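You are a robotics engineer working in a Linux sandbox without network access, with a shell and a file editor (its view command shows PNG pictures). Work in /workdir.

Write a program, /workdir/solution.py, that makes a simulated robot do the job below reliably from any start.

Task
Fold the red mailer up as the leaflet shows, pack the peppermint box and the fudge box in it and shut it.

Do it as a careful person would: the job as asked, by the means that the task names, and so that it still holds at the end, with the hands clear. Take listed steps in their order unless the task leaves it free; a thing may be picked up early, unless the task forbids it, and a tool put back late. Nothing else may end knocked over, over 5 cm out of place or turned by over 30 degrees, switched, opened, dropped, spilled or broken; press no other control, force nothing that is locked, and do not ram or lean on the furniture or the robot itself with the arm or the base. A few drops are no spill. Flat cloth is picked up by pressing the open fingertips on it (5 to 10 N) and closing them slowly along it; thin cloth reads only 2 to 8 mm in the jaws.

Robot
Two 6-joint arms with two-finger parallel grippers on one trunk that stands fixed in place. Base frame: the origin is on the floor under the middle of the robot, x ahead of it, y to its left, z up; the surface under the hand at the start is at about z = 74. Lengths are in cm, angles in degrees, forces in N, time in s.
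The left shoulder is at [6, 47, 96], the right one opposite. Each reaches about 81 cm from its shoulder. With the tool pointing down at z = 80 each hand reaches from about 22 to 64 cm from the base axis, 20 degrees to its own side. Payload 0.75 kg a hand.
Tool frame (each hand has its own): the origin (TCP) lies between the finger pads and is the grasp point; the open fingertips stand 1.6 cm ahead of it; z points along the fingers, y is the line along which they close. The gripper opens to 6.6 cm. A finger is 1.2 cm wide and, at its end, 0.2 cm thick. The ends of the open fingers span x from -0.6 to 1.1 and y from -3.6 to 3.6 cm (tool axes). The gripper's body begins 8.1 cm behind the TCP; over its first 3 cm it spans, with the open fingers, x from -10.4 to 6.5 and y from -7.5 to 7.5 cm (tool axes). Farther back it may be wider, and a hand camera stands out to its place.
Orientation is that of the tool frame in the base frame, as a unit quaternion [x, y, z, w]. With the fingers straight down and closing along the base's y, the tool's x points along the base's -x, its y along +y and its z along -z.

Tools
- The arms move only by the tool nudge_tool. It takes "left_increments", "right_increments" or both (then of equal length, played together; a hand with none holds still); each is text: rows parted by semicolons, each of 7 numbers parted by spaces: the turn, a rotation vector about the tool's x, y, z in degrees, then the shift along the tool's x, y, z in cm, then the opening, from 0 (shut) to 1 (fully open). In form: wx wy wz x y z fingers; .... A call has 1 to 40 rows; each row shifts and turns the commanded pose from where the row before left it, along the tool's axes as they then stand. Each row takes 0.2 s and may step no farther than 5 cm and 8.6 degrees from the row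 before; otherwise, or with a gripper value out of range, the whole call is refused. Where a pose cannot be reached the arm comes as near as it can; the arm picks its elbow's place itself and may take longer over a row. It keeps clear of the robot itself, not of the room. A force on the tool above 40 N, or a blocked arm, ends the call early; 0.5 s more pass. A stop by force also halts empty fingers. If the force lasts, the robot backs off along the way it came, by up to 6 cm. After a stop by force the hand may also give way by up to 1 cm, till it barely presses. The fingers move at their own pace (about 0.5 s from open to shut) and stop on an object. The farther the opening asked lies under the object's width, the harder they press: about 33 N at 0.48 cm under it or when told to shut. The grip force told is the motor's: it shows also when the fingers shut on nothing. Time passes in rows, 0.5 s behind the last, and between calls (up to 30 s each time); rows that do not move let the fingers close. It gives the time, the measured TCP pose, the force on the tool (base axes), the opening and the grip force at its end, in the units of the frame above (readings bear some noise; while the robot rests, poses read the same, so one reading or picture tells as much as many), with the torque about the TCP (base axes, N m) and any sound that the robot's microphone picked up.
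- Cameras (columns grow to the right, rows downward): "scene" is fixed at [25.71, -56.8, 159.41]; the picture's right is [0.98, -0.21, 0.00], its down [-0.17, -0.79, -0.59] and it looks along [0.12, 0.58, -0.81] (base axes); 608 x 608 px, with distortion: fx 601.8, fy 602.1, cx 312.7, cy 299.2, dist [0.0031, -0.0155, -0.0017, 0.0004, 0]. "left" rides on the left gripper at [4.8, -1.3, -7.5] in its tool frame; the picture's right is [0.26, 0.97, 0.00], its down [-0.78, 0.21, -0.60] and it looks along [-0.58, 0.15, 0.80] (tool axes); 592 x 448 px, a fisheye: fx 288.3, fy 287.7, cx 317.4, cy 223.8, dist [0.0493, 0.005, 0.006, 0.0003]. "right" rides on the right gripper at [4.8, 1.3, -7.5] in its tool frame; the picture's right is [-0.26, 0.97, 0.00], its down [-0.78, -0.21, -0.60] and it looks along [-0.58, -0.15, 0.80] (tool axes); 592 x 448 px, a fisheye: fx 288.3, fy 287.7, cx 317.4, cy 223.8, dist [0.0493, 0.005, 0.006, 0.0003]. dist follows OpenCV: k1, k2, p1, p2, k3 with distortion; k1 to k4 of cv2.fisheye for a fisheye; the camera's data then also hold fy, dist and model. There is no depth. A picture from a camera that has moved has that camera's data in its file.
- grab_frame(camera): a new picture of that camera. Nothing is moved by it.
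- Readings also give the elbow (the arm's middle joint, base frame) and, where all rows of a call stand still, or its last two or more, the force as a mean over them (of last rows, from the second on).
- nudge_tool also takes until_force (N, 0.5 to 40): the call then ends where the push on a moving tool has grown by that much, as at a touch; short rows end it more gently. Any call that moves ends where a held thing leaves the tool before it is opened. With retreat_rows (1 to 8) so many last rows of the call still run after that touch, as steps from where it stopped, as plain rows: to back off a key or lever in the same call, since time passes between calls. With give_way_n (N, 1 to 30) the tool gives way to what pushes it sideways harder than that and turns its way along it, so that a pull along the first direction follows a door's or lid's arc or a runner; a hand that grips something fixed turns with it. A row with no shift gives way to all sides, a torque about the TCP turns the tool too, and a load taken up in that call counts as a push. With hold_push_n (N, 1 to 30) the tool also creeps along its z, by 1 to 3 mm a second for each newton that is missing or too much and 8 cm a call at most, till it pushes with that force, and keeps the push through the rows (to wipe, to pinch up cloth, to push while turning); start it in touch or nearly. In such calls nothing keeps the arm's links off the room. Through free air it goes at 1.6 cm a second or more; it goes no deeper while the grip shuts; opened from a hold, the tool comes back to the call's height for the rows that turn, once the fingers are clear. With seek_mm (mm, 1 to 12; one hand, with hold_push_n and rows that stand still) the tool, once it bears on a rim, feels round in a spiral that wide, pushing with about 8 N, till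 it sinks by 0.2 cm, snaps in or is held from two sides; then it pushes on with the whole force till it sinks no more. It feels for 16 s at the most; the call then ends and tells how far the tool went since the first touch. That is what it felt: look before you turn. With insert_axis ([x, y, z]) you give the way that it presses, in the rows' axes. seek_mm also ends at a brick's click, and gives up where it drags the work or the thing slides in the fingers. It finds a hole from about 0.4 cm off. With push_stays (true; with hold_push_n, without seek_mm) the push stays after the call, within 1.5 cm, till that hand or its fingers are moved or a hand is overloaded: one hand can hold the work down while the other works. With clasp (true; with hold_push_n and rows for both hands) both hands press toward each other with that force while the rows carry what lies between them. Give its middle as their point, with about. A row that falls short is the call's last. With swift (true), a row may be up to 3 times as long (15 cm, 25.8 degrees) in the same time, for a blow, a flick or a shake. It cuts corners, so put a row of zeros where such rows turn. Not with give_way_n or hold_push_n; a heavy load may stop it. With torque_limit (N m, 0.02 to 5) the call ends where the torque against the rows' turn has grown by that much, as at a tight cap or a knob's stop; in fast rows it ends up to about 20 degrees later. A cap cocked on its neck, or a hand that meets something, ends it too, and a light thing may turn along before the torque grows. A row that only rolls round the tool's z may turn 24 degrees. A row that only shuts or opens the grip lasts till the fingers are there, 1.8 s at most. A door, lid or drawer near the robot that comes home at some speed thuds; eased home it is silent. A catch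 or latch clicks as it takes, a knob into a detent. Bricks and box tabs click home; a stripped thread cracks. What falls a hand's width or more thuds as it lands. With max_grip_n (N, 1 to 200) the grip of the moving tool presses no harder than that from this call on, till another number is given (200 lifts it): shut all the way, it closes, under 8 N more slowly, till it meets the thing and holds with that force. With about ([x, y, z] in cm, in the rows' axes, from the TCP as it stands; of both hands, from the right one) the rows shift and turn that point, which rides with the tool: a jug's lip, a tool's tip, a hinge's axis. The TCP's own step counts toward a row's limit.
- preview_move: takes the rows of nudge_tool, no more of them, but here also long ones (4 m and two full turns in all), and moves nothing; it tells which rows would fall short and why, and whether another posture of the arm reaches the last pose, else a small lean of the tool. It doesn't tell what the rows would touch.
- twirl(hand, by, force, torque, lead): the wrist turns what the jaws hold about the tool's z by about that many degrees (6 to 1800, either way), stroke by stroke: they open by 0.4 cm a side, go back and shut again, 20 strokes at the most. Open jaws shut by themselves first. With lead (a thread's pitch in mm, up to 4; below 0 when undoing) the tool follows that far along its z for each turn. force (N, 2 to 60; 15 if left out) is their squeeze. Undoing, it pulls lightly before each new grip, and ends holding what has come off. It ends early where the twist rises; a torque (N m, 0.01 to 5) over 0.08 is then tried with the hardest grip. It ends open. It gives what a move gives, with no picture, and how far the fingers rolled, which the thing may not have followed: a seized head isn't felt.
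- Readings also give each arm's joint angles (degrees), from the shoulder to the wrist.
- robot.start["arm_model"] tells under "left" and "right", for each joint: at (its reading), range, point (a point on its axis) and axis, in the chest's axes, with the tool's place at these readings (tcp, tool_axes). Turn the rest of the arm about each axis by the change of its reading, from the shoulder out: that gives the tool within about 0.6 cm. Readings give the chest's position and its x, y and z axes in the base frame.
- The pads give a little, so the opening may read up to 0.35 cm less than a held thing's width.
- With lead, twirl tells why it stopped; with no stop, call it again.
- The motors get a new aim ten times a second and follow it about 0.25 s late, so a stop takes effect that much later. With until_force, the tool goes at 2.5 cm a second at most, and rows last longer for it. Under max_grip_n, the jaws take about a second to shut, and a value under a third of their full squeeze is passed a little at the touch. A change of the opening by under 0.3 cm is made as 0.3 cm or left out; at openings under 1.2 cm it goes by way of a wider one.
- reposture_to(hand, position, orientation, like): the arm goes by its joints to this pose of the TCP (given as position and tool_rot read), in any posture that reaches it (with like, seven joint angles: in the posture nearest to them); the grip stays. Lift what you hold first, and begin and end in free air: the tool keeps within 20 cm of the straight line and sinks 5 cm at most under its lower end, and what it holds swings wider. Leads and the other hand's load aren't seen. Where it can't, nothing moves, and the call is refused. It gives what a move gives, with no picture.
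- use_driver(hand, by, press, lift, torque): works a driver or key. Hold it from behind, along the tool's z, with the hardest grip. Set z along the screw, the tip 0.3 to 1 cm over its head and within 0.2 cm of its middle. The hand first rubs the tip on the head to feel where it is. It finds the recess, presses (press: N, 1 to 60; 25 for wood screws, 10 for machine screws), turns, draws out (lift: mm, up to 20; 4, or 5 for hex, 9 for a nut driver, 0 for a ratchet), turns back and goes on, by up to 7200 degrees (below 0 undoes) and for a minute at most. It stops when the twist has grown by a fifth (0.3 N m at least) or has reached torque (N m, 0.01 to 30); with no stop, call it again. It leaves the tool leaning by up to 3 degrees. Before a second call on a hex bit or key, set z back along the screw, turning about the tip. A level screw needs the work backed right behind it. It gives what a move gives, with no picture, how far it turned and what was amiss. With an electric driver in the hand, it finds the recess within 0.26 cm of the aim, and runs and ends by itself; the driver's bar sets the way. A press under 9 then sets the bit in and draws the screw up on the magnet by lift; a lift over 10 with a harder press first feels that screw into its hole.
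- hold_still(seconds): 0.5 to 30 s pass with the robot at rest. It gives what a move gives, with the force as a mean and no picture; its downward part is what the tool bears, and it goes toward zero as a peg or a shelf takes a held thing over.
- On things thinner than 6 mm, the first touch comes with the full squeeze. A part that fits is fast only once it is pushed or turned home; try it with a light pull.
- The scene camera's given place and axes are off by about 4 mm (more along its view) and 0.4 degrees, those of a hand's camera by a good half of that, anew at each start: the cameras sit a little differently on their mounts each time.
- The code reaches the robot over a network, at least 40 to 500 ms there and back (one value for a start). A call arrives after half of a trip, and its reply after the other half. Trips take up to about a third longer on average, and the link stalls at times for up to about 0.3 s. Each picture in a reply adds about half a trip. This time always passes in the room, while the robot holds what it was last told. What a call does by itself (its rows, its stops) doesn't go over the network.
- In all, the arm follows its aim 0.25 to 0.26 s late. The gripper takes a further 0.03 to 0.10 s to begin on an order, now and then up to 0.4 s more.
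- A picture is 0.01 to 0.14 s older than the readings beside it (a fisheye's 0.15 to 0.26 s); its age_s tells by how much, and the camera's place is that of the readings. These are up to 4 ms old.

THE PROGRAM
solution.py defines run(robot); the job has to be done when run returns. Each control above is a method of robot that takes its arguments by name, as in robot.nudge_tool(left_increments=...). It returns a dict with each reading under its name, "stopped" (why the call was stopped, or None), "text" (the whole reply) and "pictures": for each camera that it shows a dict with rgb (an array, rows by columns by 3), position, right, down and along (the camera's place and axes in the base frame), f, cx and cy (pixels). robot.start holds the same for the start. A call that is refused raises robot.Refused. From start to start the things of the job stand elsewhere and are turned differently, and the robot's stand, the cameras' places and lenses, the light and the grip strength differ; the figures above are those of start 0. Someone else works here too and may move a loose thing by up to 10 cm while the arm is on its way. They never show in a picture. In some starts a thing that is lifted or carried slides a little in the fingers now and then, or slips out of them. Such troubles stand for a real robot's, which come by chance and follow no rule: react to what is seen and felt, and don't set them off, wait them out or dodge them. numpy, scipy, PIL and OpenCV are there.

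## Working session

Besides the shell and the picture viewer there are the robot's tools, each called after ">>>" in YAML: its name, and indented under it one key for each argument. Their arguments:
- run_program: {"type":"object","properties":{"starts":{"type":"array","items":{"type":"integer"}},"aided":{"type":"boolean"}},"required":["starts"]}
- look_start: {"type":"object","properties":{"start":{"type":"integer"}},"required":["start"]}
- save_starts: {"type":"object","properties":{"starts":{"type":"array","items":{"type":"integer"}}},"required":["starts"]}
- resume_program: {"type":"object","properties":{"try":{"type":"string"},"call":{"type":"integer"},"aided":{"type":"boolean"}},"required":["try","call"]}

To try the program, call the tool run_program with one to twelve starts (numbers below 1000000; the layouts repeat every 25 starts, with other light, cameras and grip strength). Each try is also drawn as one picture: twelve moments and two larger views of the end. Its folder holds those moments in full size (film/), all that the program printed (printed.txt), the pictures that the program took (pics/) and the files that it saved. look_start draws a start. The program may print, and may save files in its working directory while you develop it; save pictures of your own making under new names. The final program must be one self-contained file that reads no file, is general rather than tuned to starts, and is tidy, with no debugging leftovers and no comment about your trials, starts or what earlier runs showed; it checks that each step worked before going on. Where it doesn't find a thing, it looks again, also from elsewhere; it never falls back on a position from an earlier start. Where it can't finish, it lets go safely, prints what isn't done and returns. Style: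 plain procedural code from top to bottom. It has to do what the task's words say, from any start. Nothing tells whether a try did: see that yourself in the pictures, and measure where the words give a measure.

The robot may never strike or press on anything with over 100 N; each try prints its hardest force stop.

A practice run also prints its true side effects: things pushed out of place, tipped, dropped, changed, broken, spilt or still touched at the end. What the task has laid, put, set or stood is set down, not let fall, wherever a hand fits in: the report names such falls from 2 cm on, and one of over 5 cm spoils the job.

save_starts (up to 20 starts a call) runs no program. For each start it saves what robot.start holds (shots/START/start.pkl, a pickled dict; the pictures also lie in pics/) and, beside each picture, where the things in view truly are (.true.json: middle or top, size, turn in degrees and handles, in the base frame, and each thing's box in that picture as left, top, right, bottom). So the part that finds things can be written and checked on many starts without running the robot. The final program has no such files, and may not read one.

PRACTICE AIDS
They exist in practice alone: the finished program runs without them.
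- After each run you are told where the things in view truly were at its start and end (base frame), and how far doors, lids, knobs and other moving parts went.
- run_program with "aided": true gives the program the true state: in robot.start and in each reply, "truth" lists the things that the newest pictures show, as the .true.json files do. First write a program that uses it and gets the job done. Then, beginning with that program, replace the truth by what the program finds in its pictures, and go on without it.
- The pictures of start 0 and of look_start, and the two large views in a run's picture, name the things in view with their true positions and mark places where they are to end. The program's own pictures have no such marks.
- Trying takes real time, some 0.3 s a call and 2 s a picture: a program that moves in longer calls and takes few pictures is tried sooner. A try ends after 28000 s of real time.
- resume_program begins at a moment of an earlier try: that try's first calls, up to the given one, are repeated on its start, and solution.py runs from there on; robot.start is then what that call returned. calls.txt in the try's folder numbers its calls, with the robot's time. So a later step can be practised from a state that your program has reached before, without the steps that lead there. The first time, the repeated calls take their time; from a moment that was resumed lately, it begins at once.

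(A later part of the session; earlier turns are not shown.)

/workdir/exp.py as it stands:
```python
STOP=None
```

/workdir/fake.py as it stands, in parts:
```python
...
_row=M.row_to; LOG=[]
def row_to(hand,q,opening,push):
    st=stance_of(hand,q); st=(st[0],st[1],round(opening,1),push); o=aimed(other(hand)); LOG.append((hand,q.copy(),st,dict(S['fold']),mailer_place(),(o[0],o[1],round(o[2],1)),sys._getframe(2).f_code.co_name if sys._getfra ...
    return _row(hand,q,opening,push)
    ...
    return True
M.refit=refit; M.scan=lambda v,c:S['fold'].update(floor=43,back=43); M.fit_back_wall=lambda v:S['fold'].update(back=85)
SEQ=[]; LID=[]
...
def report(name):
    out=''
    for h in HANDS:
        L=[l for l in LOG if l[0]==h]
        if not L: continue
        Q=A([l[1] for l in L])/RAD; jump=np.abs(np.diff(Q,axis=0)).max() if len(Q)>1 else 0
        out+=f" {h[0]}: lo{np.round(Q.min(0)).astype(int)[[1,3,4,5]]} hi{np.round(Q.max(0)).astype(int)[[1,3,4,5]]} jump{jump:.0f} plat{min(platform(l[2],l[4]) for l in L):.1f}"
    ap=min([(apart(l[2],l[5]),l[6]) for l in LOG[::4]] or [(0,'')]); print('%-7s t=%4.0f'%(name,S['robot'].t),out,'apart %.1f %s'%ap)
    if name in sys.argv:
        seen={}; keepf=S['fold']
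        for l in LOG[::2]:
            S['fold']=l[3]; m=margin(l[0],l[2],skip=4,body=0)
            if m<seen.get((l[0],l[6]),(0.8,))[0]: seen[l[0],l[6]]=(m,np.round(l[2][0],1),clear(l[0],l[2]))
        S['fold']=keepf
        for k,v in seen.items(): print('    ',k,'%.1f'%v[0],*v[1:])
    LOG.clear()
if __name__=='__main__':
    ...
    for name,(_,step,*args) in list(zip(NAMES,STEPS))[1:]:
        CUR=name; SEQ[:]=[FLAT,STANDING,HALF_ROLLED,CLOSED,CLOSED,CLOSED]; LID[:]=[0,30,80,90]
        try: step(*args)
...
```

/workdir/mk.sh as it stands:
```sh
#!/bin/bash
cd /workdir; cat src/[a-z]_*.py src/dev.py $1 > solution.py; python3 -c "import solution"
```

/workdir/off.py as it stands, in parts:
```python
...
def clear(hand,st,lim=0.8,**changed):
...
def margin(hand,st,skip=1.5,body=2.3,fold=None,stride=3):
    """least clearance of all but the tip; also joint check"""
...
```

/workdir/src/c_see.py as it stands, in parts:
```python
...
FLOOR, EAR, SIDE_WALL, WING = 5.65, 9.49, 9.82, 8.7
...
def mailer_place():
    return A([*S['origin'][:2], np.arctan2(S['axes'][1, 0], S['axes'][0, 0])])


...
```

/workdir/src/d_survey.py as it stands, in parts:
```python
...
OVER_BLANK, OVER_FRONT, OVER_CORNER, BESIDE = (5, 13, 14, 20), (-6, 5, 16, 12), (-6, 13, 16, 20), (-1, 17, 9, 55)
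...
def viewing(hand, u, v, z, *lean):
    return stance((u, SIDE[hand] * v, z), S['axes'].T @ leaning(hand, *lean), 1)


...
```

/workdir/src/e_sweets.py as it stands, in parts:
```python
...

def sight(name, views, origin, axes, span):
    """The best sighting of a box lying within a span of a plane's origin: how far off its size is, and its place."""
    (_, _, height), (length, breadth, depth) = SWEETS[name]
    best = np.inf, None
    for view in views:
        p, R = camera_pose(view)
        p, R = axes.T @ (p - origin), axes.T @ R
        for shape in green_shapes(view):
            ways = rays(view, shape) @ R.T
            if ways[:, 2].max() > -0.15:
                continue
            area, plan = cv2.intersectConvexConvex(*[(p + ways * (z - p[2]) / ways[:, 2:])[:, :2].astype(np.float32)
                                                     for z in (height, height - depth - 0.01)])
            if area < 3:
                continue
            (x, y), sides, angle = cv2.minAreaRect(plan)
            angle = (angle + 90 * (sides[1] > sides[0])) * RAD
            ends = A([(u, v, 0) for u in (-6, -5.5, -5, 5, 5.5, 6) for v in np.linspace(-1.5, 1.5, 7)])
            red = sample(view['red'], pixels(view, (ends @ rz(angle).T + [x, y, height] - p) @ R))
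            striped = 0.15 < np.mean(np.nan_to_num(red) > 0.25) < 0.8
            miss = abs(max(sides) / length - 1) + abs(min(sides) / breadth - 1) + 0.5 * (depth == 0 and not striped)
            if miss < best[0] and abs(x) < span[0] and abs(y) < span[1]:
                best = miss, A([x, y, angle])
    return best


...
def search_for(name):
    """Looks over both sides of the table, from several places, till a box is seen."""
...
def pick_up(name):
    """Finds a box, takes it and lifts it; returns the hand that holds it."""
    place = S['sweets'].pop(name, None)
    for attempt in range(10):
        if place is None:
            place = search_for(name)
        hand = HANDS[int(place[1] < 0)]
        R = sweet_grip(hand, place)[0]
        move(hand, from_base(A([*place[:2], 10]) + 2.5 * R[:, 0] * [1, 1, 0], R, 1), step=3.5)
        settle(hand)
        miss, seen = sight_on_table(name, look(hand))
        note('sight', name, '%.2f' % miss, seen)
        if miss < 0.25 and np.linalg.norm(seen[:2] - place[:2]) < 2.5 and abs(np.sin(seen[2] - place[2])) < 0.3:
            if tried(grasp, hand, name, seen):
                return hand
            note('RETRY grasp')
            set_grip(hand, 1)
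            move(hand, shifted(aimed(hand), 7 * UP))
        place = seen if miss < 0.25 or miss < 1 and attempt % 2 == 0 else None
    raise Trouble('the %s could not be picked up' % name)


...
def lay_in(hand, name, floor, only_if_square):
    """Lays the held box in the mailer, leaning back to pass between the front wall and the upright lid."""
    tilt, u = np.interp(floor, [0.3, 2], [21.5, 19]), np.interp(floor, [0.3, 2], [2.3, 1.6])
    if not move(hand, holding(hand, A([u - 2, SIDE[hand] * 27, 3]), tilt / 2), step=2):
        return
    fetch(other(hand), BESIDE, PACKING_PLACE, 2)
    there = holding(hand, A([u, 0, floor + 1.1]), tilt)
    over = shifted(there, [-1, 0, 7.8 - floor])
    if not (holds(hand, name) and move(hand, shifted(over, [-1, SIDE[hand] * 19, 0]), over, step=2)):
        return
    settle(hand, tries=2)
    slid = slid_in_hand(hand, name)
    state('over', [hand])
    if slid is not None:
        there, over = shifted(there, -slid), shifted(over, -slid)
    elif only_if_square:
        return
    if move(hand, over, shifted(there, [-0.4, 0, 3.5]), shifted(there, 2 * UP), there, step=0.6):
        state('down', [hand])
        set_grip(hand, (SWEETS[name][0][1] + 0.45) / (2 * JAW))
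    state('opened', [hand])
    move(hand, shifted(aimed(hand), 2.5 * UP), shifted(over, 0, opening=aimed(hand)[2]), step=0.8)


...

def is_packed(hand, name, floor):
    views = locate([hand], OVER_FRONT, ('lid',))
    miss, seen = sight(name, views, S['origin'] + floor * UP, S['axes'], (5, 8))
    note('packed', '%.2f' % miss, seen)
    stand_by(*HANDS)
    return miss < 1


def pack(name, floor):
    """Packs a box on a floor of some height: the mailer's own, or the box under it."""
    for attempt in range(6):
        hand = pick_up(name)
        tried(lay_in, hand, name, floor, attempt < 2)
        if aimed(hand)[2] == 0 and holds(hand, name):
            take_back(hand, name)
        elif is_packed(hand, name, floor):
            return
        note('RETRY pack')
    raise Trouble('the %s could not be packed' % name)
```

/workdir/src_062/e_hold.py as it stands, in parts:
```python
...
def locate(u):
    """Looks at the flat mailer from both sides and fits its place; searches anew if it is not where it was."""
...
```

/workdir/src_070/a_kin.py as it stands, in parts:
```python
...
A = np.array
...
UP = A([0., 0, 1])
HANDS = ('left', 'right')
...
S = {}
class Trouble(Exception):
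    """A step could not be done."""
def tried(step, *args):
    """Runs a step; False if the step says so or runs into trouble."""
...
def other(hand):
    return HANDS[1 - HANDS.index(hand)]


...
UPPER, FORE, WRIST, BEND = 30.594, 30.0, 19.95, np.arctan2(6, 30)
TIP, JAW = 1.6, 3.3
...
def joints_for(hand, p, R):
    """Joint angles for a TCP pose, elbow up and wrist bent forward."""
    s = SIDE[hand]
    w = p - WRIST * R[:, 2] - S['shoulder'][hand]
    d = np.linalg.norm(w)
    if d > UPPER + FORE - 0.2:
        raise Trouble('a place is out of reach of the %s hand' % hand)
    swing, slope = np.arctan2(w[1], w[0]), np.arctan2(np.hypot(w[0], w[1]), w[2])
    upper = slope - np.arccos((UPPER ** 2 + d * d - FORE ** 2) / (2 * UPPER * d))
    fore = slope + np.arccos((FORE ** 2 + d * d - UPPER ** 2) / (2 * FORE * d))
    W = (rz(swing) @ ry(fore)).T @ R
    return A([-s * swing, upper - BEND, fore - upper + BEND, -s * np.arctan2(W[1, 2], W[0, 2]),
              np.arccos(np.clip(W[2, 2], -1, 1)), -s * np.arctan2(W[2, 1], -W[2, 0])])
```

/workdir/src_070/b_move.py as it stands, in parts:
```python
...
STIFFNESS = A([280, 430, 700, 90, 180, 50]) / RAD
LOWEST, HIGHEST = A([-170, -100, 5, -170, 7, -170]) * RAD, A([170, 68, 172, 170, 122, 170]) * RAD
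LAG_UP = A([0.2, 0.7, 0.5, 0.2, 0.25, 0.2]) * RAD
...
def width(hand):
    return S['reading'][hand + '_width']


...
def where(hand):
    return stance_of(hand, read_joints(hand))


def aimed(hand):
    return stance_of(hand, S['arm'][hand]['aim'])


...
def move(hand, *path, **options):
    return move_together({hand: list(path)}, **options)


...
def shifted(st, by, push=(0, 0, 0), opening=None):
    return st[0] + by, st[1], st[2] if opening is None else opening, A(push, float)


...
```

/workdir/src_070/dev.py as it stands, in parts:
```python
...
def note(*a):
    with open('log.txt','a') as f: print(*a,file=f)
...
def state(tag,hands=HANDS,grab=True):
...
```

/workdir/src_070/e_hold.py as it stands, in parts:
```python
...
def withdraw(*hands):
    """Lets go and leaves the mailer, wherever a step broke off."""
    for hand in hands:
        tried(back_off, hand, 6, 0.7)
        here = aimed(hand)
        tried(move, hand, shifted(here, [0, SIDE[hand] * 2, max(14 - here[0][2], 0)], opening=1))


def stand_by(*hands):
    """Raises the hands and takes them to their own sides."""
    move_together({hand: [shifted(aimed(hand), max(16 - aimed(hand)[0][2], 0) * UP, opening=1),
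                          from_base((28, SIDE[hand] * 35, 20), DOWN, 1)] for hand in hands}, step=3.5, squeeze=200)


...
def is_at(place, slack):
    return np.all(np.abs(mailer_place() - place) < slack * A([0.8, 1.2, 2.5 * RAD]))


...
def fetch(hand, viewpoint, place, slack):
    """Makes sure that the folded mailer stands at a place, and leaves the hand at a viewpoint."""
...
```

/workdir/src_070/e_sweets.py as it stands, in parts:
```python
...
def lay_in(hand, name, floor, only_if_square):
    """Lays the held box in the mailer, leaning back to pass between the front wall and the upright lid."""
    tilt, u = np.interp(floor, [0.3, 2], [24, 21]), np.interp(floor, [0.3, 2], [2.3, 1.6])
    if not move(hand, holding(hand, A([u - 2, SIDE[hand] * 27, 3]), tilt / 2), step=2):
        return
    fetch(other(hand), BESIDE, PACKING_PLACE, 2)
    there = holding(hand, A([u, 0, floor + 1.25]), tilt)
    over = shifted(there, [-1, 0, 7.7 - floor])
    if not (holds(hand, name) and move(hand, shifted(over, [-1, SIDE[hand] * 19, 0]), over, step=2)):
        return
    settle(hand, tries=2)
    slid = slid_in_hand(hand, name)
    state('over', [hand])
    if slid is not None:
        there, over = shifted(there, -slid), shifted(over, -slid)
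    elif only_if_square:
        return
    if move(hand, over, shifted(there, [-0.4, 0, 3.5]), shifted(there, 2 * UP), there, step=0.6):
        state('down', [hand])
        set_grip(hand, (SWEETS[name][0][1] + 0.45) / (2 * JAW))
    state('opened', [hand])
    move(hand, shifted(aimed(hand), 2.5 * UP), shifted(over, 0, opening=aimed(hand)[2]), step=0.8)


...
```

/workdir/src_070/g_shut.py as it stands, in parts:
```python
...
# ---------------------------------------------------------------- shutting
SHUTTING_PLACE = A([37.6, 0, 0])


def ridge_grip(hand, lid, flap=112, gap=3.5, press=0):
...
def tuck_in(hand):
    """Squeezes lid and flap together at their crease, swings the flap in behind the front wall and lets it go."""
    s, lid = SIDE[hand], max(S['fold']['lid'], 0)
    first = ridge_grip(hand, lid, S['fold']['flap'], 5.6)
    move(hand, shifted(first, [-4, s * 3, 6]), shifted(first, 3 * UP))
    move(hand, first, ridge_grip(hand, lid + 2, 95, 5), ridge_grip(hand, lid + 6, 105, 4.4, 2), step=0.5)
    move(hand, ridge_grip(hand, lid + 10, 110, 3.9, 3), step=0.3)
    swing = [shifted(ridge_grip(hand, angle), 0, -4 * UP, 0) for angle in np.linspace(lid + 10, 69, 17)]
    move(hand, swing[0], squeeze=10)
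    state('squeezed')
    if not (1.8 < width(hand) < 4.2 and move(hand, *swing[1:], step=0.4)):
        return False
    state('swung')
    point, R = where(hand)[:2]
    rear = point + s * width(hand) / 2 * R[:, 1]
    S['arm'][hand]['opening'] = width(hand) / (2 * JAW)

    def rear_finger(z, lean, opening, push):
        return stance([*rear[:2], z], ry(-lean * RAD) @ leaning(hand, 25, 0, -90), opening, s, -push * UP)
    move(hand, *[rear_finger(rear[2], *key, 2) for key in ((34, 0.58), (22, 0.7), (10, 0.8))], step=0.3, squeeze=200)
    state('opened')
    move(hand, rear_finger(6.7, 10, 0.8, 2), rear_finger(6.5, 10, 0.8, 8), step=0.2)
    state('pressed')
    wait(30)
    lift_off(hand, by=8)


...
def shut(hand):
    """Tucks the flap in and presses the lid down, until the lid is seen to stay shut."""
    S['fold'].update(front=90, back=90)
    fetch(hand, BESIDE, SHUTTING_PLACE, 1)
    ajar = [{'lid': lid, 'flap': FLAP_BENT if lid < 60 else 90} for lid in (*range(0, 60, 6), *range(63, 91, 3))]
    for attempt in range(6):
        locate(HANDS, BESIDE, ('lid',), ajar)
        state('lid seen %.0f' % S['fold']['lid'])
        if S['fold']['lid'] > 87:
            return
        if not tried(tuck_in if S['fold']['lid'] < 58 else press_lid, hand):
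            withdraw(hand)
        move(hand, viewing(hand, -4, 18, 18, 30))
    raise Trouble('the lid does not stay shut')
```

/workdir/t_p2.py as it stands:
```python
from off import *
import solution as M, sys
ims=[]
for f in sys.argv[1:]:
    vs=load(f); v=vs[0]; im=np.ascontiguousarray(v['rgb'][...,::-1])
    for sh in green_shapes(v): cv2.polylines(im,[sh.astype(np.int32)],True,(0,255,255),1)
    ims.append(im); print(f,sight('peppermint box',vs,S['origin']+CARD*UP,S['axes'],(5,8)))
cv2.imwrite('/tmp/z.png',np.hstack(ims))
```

```bash
cd /workdir; python3 - <<'E'
import glob,re,numpy as np
for runs in ('06[56]','071'):
  rows=[]
  for f in glob.glob(f'runs/{runs}_*/log.txt'):
    L=open(f).read().split('\n')
    for i,l in enumerate(L):
        if l.startswith('down'):
            m=re.search(r'M\(([-\d.]+),([-\d.]+),([-\d.]+),y(-?\d+),t(\d+)\) p\(([^)]*)\) f\(([^)]*)\).*\|(.) \S+ e([-\d.]+),([-\d.]+),([-\d.]+)',l)
            if not m: continue
            o=[x for x in L[i-3:i] if x.startswith('over')]
            mo=re.search(r'M\(([-\d.]+),.*e([-\d.]+),([-\d.]+),([-\d.]+)',o[0]) if o else None
            Ld=re.search(r'L=(-?\d+)',l)
            rows.append((m[8],float(mo[1]) if mo else 9,float(m[1]),int(m[5]),float(m[9]),float(m[11]),Ld[1] if Ld else '0',float(mo[4]) if mo else 9))
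  for h in 'lr':
    print(runs,h,'(Mu before>after,tilt,eu,ez,L,ez over)',' '.join('(%.1f>%.1f t%d %.1f %.1f L%s o%.1f)'%r[1:] for r in sorted(rows) if r[0]==h))
E
```

```text
06[56] l (Mu before>after,tilt,eu,ez,L,ez over) (-1.0>-1.0 t1 0.1 0.5 L0 o-0.7) (-0.6>-0.6 t0 0.1 -0.3 L0 o0.2) (-0.6>-0.6 t0 0.2 -0.1 L0 o0.0) (-0.6>-0.6 t1 0.6 0.0 L0 o0.1) (-0.5>-0.4 t0 0.2 0.5 L0 o-0.3) (-0.4>-0.4 t0 0.2 -0.1 L0 o-0.0) (-0.3>-0.3 t0 0.2 0.1 L0 o-0.1) (-0.3>-0.3 t0 0.6 0.4 L0 o0.2) (-0.3>-0.3 t1 0.6 0.3 L0 o0.4) (-0.2>-0.2 t0 0.3 0.6 L0 o-0.3) (-0.1>-0.1 t2 0.9 1.5 L0 o-0.7) (0.0>0.0 t1 1.0 1.2 L0 o-1.0) (0.3>0.3 t0 0.2 -0.2 L0 o-0.0) (0.3>0.3 t0 0.3 -0.1 L0 o-0.1) (0.3>0.3 t0 0.4 0.7 L0 o-0.4) (0.4>0.4 t0 0.5 0.1 L0 o-0.7)
06[56] r (Mu before>after,tilt,eu,ez,L,ez over) (-0.8>-0.8 t0 0.1 0.1 L-1 o0.1) (-0.8>-0.8 t0 0.4 -0.0 L-1 o-0.1) (-0.8>-0.8 t1 0.0 -0.2 L-2 o-0.8) (-0.8>-0.8 t1 0.2 -0.0 L-2 o-0.5) (-0.6>-0.6 t0 0.3 0.3 L0 o-0.1) (-0.5>-0.5 t0 0.2 -0.2 L-1 o0.0) (-0.5>-0.5 t0 0.4 0.5 L-1 o0.3) (-0.4>-0.4 t0 0.3 0.4 L-2 o-0.4) (-0.3>-0.3 t0 0.1 -0.1 L-1 o0.1) (-0.3>-0.3 t0 0.1 0.2 L-2 o-0.1) (-0.3>-0.3 t0 0.4 0.8 L0 o-1.3) (-0.2>-0.2 t0 0.8 0.8 L-1 o-0.8) (0.2>0.2 t0 0.2 0.7 L-1 o-1.0) (0.2>0.2 t0 0.3 -0.1 L0 o0.0) (0.2>0.2 t0 0.5 0.8 L0 o-0.1) (0.3>0.3 t0 0.2 -0.5 L-1 o-0.4)
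071 l (Mu before>after,tilt,eu,ez,L,ez over) (-0.8>-0.7 t2 0.4 0.5 L0 o-0.2) (-0.6>-0.5 t2 0.4 -0.0 L-2 o-0.3) (-0.5>-0.4 t0 0.2 -0.3 L-2 o0.1) (-0.3>-0.3 t1 0.1 0.1 L-1 o-0.0) (-0.2>-0.2 t1 0.2 0.6 L0 o-0.8) (-0.2>-0.2 t4 1.0 1.0 L0 o-0.7) (-0.2>-0.1 t1 0.1 0.4 L0 o-0.1) (-0.0>-0.0 t0 0.3 -0.0 L0 o-0.2) (-0.0>0.1 t0 0.4 -0.0 L-3 o-0.0) (-0.0>0.1 t2 0.3 0.1 L0 o-0.1) (0.2>0.2 t1 0.3 0.3 L0 o0.0) (0.4>0.4 t2 0.7 0.1 L-2 o-0.2)
071 r (Mu before>after,tilt,eu,ez,L,ez over) (-0.6>-0.6 t2 0.4 0.4 L-2 o-0.5) (-0.5>-0.5 t0 0.2 -0.1 L-2 o-0.8) (-0.5>-0.5 t1 0.3 -0.1 L-2 o0.3) (-0.5>-0.5 t2 0.9 0.9 L-2 o-0.1) (-0.4>-0.4 t0 0.2 0.2 L-2 o0.1) (-0.2>-0.2 t0 -0.1 0.2 L-1 o-0.2) (-0.2>-0.2 t0 0.3 0.6 L-2 o-0.4) (-0.2>-0.2 t1 0.4 -0.0 L-2 o-0.1) (-0.1>-0.1 t0 -0.4 -0.3 L-2 o-0.6) (0.1>0.2 t1 0.8 1.1 L-2 o-0.4) (0.2>0.2 t1 0.5 0.1 L-2 o0.1)
```

```bash
cd /workdir; python3 - <<'E'
def sub(path, old, new):
    s=open(path).read(); assert s.count(old)==1,(path,old,s.count(old)); open(path,'w').write(s.replace(old,new))
# reach is a joint limit, so that a reading can always be turned into angles
sub('src/a_kin.py','''    """Joint angles for a TCP pose, elbow up and wrist bent forward."""''','''    """Joint angles for a TCP pose, elbow up and wrist bent forward; the arm is straight if it cannot reach."""''')
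sub('src/a_kin.py','''    d = np.linalg.norm(w)
    if d > UPPER + FORE - 0.2:
        raise Trouble('a place is out of reach of the %s hand' % hand)
''','''    d = np.clip(np.linalg.norm(w), 1, UPPER + FORE - 0.01)
''')
sub('src/b_move.py','A([-170, -100, 5, -170, 7, -170])','A([-170, -100, 20, -170, 7, -170])')
sub('src/e_sweets.py','''def sight(name, views, origin, axes, span):''','''def common_part(a, b):
    """Points round the area that two outlines share."""
    points = [point for outline, border in ((a, b), (b, a))
              for point in np.linspace(outline, np.roll(outline, 1, 0), 12).reshape(-1, 2)
              if cv2.pointPolygonTest(border, point.tolist(), True) > -0.02]
    return cv2.convexHull(A(points or [[0, 0]], np.float32))


def sight(name, views, origin, axes, span):''')
sub('src/e_sweets.py','''            area, plan = cv2.intersectConvexConvex(*[(p + ways * (z - p[2]) / ways[:, 2:])[:, :2].astype(np.float32)
                                                     for z in (height, height - depth - 0.01)])
            if area < 3:
''','''            plan = common_part(*[(p + ways * (z - p[2]) / ways[:, 2:])[:, :2].astype(np.float32)
                                 for z in (height, height - depth)])
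            if cv2.contourArea(plan) < 3:
''')
sub('src/e_sweets.py','''            place = search_for(name)
        hand = HANDS''','''            place = search_for(name)
        if S['fold']['front'] and np.all(np.abs((place - mailer_place()) @ S['axes'])[:2] < (FLOOR + 1, EAR + 1)):
            raise Trouble('the %s lies askew in the mailer' % name)
        hand = HANDS''')
sub('src/e_sweets.py','''def is_packed(hand, name, floor):
    views = locate([hand], OVER_FRONT, ('lid',))
    miss, seen = sight(name, views, S['origin'] + floor * UP, S['axes'], (5, 8))
    note('packed', '%.2f' % miss, seen)
    stand_by(*HANDS)
    return miss < 1
''','''def is_packed(hand, name, floor):
    views = locate([hand], OVER_FRONT, ('lid',))
    miss, seen = sight(name, views, S['origin'] + floor * UP, S['axes'], (5, 8))
    note('packed', '%.2f' % miss, seen)
    stand_by(*HANDS)
    return miss < 0.7
''')
sub('src/e_sweets.py','''        elif is_packed(hand, name, floor):''','''        elif is_packed(hand, name, floor) or is_packed(other(hand), name, floor):''')
sub('src/e_sweets.py',"[21.5, 19]","[23, 20.5]")
sub('src/e_sweets.py',"A([u, 0, floor + 1.1])","A([u, 0, floor + 1.2])")
sub('src/e_sweets.py',"7.8 - floor","7.7 - floor")
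sub('src/e_sweets.py','''    if move(hand, over, shifted(there, [-0.4, 0, 3.5]), shifted(there, 2 * UP), there, step=0.6):
        state('down', [hand])
''','''    if move(hand, over, shifted(there, [-0.4, 0, 3.5]), shifted(there, 2 * UP), shifted(there, 1.2 * UP), step=0.6):
        state('nearly down', [hand])
        move(hand, shifted(there, np.clip(aimed(hand)[0] - where(hand)[0], -1, 1)), step=0.4)
        state('down', [hand])
''')
sub('src/e_hold.py',"tried(back_off, hand, 6, 0.7)","tried(back_off, hand, 6, np.clip(width(hand) / (2 * JAW) + 0.2, 0.7, 1))")
sub('src/g_shut.py',"    move(hand, shifted(first, [-4, s * 3, 6]), shifted(first, 3 * UP))","    move(hand, viewing(hand, *HIGH_BESIDE), shifted(first, [-3, s * 3, 6]), shifted(first, 3 * UP))")
sub('src/g_shut.py',"SHUTTING_PLACE = A([37.6, 0, 0])\n","SHUTTING_PLACE = A([37.6, 0, 0])\nHIGH_BESIDE = -4, 18, 22, 30\n")
sub('src/g_shut.py',"move(hand, viewing(hand, -4, 18, 18, 30))","move(hand, viewing(hand, *HIGH_BESIDE))")
sub('src/g_shut.py','''    S['fold'].update(front=90, back=90)
    fetch(hand, BESIDE, SHUTTING_PLACE, 1)
''','''    S['fold'].update(front=90, back=90)
''')
sub('src/g_shut.py','''        if not tried(tuck_in if''','''        if S['fold']['lid'] < 25 and not is_at(SHUTTING_PLACE, 1):
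            fetch(hand, BESIDE, SHUTTING_PLACE, 1)
        if not tried(tuck_in if''')
E
sed -n '/^def press_lid/,$p' src/g_shut.py; ./mk.sh exp.py; python3 t_p2.py runs/071_start8/v_fit_1025.pkl runs/071_start30/v_fit_962.pkl; cat t_p.py | head -30
```

```text
def press_lid(hand):
    """Presses a nearly shut lid home."""
    st = stance((-3.5, 0, 6.6), leaning(hand, 20))
    move(hand, shifted(st, 7 * UP))
    move(hand, shifted(st, 2.5 * UP))
    move(hand, st, step=0.25)
    move(hand, pressing(hand, 10), step=0.05)
    wait(30)
    lift_off(hand, by=8)


def shut(hand):
    """Tucks the flap in and presses the lid down, until the lid is seen to stay shut."""
    S['fold'].update(front=90, back=90)
    ajar = [{'lid': lid, 'flap': FLAP_BENT if lid < 60 else 90} for lid in (*range(0, 60, 6), *range(63, 91, 3))]
    for attempt in range(6):
        locate(HANDS, BESIDE, ('lid',), ajar)
        state('lid seen %.0f' % S['fold']['lid'])
        if S['fold']['lid'] > 87:
            return
        if S['fold']['lid'] < 25 and not is_at(SHUTTING_PLACE, 1):
            fetch(hand, BESIDE, SHUTTING_PLACE, 1)
        if not tried(tuck_in if S['fold']['lid'] < 58 else press_lid, hand):
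            withdraw(hand)
        move(hand, viewing(hand, *HIGH_BESIDE))
    raise Trouble('the lid does not stay shut')


runs/071_start8/v_fit_1025.pkl (0.06200701136921727, array([2.21, 0.43, 1.6 ]))
runs/071_start30/v_fit_962.pkl (0.04787004143266216, array([2.51, 0.01, 1.56]))
from off import *
d=pickle.load(open('runs/066_start6/ck_524.4.pkl','rb')); S.update(d['S'])
L=aimed('left'); L=(L[0],L[1],0.)
print(S['fold'], mailer_place())
s=-1
st=stance((-8, s * 3.5, 4.5), leaning('right', 25, 0, 90), 0.75, -s)
print('old',apart(st,L))
for lean in (30,40,50):
  for roll in (90,):
    for op,f in ((0,0),(0.6,-s),(0.6,s)):
      st=stance((-5.9, s * 7, 4.5), leaning('right', lean, 0, roll), op, f)
      print(lean,roll,op,f,'%.1f'%apart(st,L),clear('right',st,front=90))
for p in ear_sweep('right'): print('sweep %.1f'%apart(p,L), np.round(p[0],1))
for sh in ((88,15,12),(88,95,12),(88,95,62)): print('roll %.1f'%apart(rolling('right',sh),L))
st=stance((-8.3, s * 5, 4.2), leaning('right', 25, 0, 90), 0.7, s)
print(st[0],apart(st,L),clear('right',st,front=80),clear('right',shifted(st,[2.6,0,0]),front=90))
```

```bash
cd /workdir; python3 - <<'E'
def sub(path, old, new):
    s=open(path).read(); assert s.count(old)==1,(path,old,s.count(old)); open(path,'w').write(s.replace(old,new))
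sub('src/g_shut.py','''            fetch(hand, BESIDE, SHUTTING_PLACE, 1)
''','''            stand_by(other(hand))
            fetch(hand, BESIDE, SHUTTING_PLACE, 1)
            locate(HANDS, BESIDE, ('lid',), ajar)
''')
sub('fake.py',"else sys._getframe(3).f_code.co_name))","else sys._getframe(3).f_code.co_name,sys._getframe(2).f_locals['step'],trail()))")
sub('fake.py',"def row_to(hand,q,opening,push):","""def trail():
    f=sys._getframe(3); out=[]
    while f and len(out)<2:
        if f.f_code.co_name not in('move','tried','move_together','<module>'): out.append('%s:%d'%(f.f_code.co_name,f.f_lineno))
        f=f.f_back
    return '<'.join(out)
def row_to(hand,q,opening,push):""")
sub('fake.py',"sys._getframe(2).f_locals['step']","sys._getframe(2).f_locals.get('step',0)")
sub('fake.py',"    LOG.clear()","""    if 'audit' in sys.argv:
        seen={}; keepf=S['fold']; keepp=mailer_place()
        for l in LOG:
            if l[7]<2: continue
            S['fold']=l[3]; m=margin(l[0],l[2],skip=-1,body=0,stride=2)
            if m<seen.get((l[0],l[8]),(1.6,))[0]: seen[l[0],l[8]]=(m,np.round(l[2][0],1),clear(l[0],l[2],lim=1.6).split('; q')[0][:90])
        S['fold']=keepf
        for k,v in seen.items():
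            if not k[1].startswith('set_grip'): print('    ',k[0][0],k[1],'%.1f'%v[0],*v[1:])
    LOG.clear()""")
sub('fake.py',"LID[:]=[0,30,80,90]","LID[:]=[0,0,30,80,90]")
sub('fake.py',"M.fit_back_wall=lambda v:S['fold'].update(back=85)","M.fit_back_wall=lambda v:S['fold'].update(back=88)")
E
./mk.sh exp.py; python3 fake.py audit | grep -v " l: lo\[" | cut -c1-190
```

```text
sweets  t=   0  apart 0.0 Traceback (most recent call last):
  File "/workdir/fake.py", line 83, in <module>
    report(name)
    ~~~~~~^^^^^^
  File "/workdir/fake.py", line 67, in report
    if l[7]<2: continue
       ^^^^^^
TypeError: '<' not supported between instances of 'function' and 'int'
```

```bash
cd /workdir; sed -i "s/sys._getframe(2).f_locals.get('step',0)/sys._getframe(1).f_locals.get('step',0)/; s/f=sys._getframe(3); out/f=sys._getframe(2); out/" fake.py; python3 fake.py audit | grep -v " l: lo\[" | cut -c1-170
```

```text
sweets  t=   0  apart 0.0 
     l press_down:731<drag:761 1.2 [ 8.5 12.3  1.5] lbe 1.2(f+1 d0.0); table 1.5(f+1 d0.0)
     r press_down:731<drag:761 1.3 [  8.5 -12.3   1.6] rbe 1.2(f-1 d0.0); table 1.5(f-1 d0.0)
     r lift_off:743<drag:765 0.9 [ -2.7 -18.5   2.3] platform 1.8(cam)
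     r press_down:731<hold_down:749 1.1 [ 8.3 -3.   1.6] B 1.1(f+1 d0.0); table 1.4(f+1 d0.0)
     l lift_ear:1080<lay_ear_over:1104 1.4 [ 8.3 12.2  1.9] lbe 1.4(f+1 d0.0); table 1.5(f+1 d0.0)
     l lay_ear_over:1105<fold_back_ear:1118 0.8 [ 8.3 15.1  2.3] table 0.7(f+1 d0.0)
     l press_down:731<hold_down:749 1.1 [8.3 3.  1.6] B 1.1(f+1 d0.0); lbe 1.3(f+1 d6.0); table 1.4(f+1 d0.0)
     r lift_ear:1080<lay_ear_over:1104 1.4 [  8.3 -12.2   1.9] rbe 1.4(f-1 d0.0); table 1.5(f-1 d0.0)
     r lay_ear_over:1105<fold_back_ear:1118 0.8 [  8.3 -15.1   2.3] table 0.7(f-1 d0.0)
     l press_down:731<hold_down:749 1.1 [-4.5  3.   1.6] floor 1.1(f+1 d0.0); F 1.4(f+1 d0.0); table 1.4(f+1 d0.0)
     r pinch:704<tip_up:1163 -0.1 [ 8.7 -9.5  2.8] rbe -0.1(f+1 d3.0)
     r overfold_front_wall:1195<fold_front_wall:1227 1.6 [ 8.8 -9.5  4.7] rbe 1.6(f+1 d1.5)
     l overfold_front_wall:1219<fold_front_wall:1227 -0.1 [-5.8  1.4  4.5] F -0.1(f+1 d2.0)
     l overfold_front_wall:1220<fold_front_wall:1227 -0.1 [-5.8  1.1  4.6] F -0.1(f+1 d2.8)
     l pinch:704<raise_back_wall:1286 -0.1 [7.1 9.5 4.7] L 0.2(big d10.0); T -0.0(big d10.6); lbe -0.1(f-1 d1.8); lw 0.6(big d10.0)
     r start_side:1368<fold_side:1465 1.1 [ -2.  -24.1   2.5] table 1.0(f-1 d0.0)
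     r roll_side:1393<fold_side:1465 1.4 [  0.  -24.1   8.3] ri 1.4(f-1 d3.2)
     r close_side:1429<roll_side:1398 -0.1 [ 0.  -9.5  1.2] floor 0.8(f+1 d0.0); rfe -0.1(f-1 d5.8); rbe -0.1(f-1 d3.5); ro 0.6(f+1 d0.0); ri 0.3(rail
     r roll_side_again:1405<fold_side:1465 1.0 [  1.7 -15.6   6. ] rw 1.0(f-1 d5.2); ri 1.3(f-1 d0.0)
     r close_side:1429<roll_side_again:1410 -0.1 [ 0.  -9.5  1.2] floor 0.8(f+1 d0.0); rfe -0.1(f-1 d5.8); rbe -0.1(f-1 d3.5); ro 0.5(f+1 d0.0); ri -0.1(f-1
     r pinch:704<take_wall:792 -0.1 [ 0.  -9.5  3. ] rfe -0.1(f+1 d3.2); rbe -0.1(f+1 d1.8); ro -0.1(f+1 d4.0); rt -0.1(f+1 d4.0); ri -0.1(f-1 
     l start_side:1368<fold_side:1465 1.1 [-2.  24.1  2.5] table 1.0(f+1 d0.0)
     l roll_side:1393<fold_side:1465 1.4 [ 0.  24.1  8.3] li 1.4(f+1 d3.2)
     l close_side:1429<roll_side:1398 -0.1 [0.  9.5 1.2] floor 0.8(f+1 d0.0); lfe -0.1(f+1 d5.8); lbe -0.1(f+1 d3.5); lo 0.6(f-1 d0.0); li 0.3(rail
     l roll_side_again:1405<fold_side:1465 1.0 [ 1.7 15.6  6. ] lw 1.0(f+1 d5.2); li 1.3(f+1 d0.0)
     l close_side:1429<roll_side_again:1410 -0.1 [0.  9.5 1.2] floor 0.8(f+1 d0.0); lfe -0.1(f+1 d5.8); lbe -0.1(f+1 d3.5); lo 0.5(f-1 d0.0); li -0.1(f+1
     r pinch:704<take_wall:792 -0.1 [-1.2 -9.5  4. ] F 0.4(f+1 d4.8); rfe -0.1(f+1 d3.8); rbe 1.2(f+1 d0.0); ro -0.1(f+1 d4.0); rt -0.1(f-1 d4.
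     l push_front_wall:1508<fold_flap:1538 0.4 [-10.5   3.5   4.5] F 0.4(f-1 d3.2)
     l push_front_wall:1512<fold_flap:1538 0.4 [-10.5   3.5   4.5] F 0.4(f-1 d3.2)
     l pinch:704<overfold_flap:1525 -0.1 [ 6.4  6.4 20.5] T -0.1(f+1 d2.0)
     r pinch:704<hold_lid:1565 -0.1 [ 6.1 -6.8 11.9] L -0.1(f+1 d3.5); rw -0.1(f+1 d7.8)
     l take_wall:791<fetch:813 0.9 [-3.6 12.3  9.5] T 0.9(rail d9.7)
     l pinch:704<take_wall:792 -0.1 [-1.2  9.5  4. ] F 0.3(f+1 d4.5); lfe -0.1(f+1 d3.8); lbe 1.1(f+1 d0.0); lw 1.0(cam d9.0); lo -0.1(f-1 d4.0
     l locate:680<fetch:810 1.2 [-3.9 12.3 10. ] T 1.2(rail d9.7); lw 1.4(f+1 d4.8)
     l tuck_in:1624<shut:1667 -0.1 [-1.5  1.5 12.7] L 0.5(f+1 d4.2); T -0.1(f-1 d4.8)
     l lift_off:743<tuck_in:1640 -0.1 [-5.1  1.5  9.4] L 1.1(f+1 d7.8); T -0.1(f+1 d7.8)
     l shut:1669 -0.1 [-4.9  5.  15.7] T -0.1(f+1 d0.2)
     l press_lid:1647<shut:1667 0.8 [-3.5 -0.   9.1] L 0.7(f+1 d0.0); T 1.3(f+1 d0.0)
     l lift_off:743<press_lid:1651 1.6 [-3.5 -0.   9.9] L 1.5(f+1 d0.0)
```

```bash
cd /workdir && ls && wc -l src/*.py
```

```text
exp.py
exp2.py
exp_062.py
exp_main.py
fake.py
final.py
final_067.py
fits.pkl
kin.py
lg.sh
mk.sh
off.py
old
pics
poses.pkl
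rect.py
runs
shots
sm.sh
solution.py
src
src_062
src_070
start0
strip.py
t.png
t.py
t1.py
t2.py
t_b.py
t_c.py
t_fit.py
t_lay.py
t_p.py
t_p2.py
t_r.py
t_shut.py
t_v.py
vis.py
   97 src/a_kin.py
  198 src/b_move.py
  315 src/c_see.py
   79 src/d_survey.py
   98 src/dev.py
  129 src/e_hold.py
  253 src/e_sweets.py
  427 src/f_fold.py
  174 src/g_shut.py
   40 src/h_run.py
 1810 total
```

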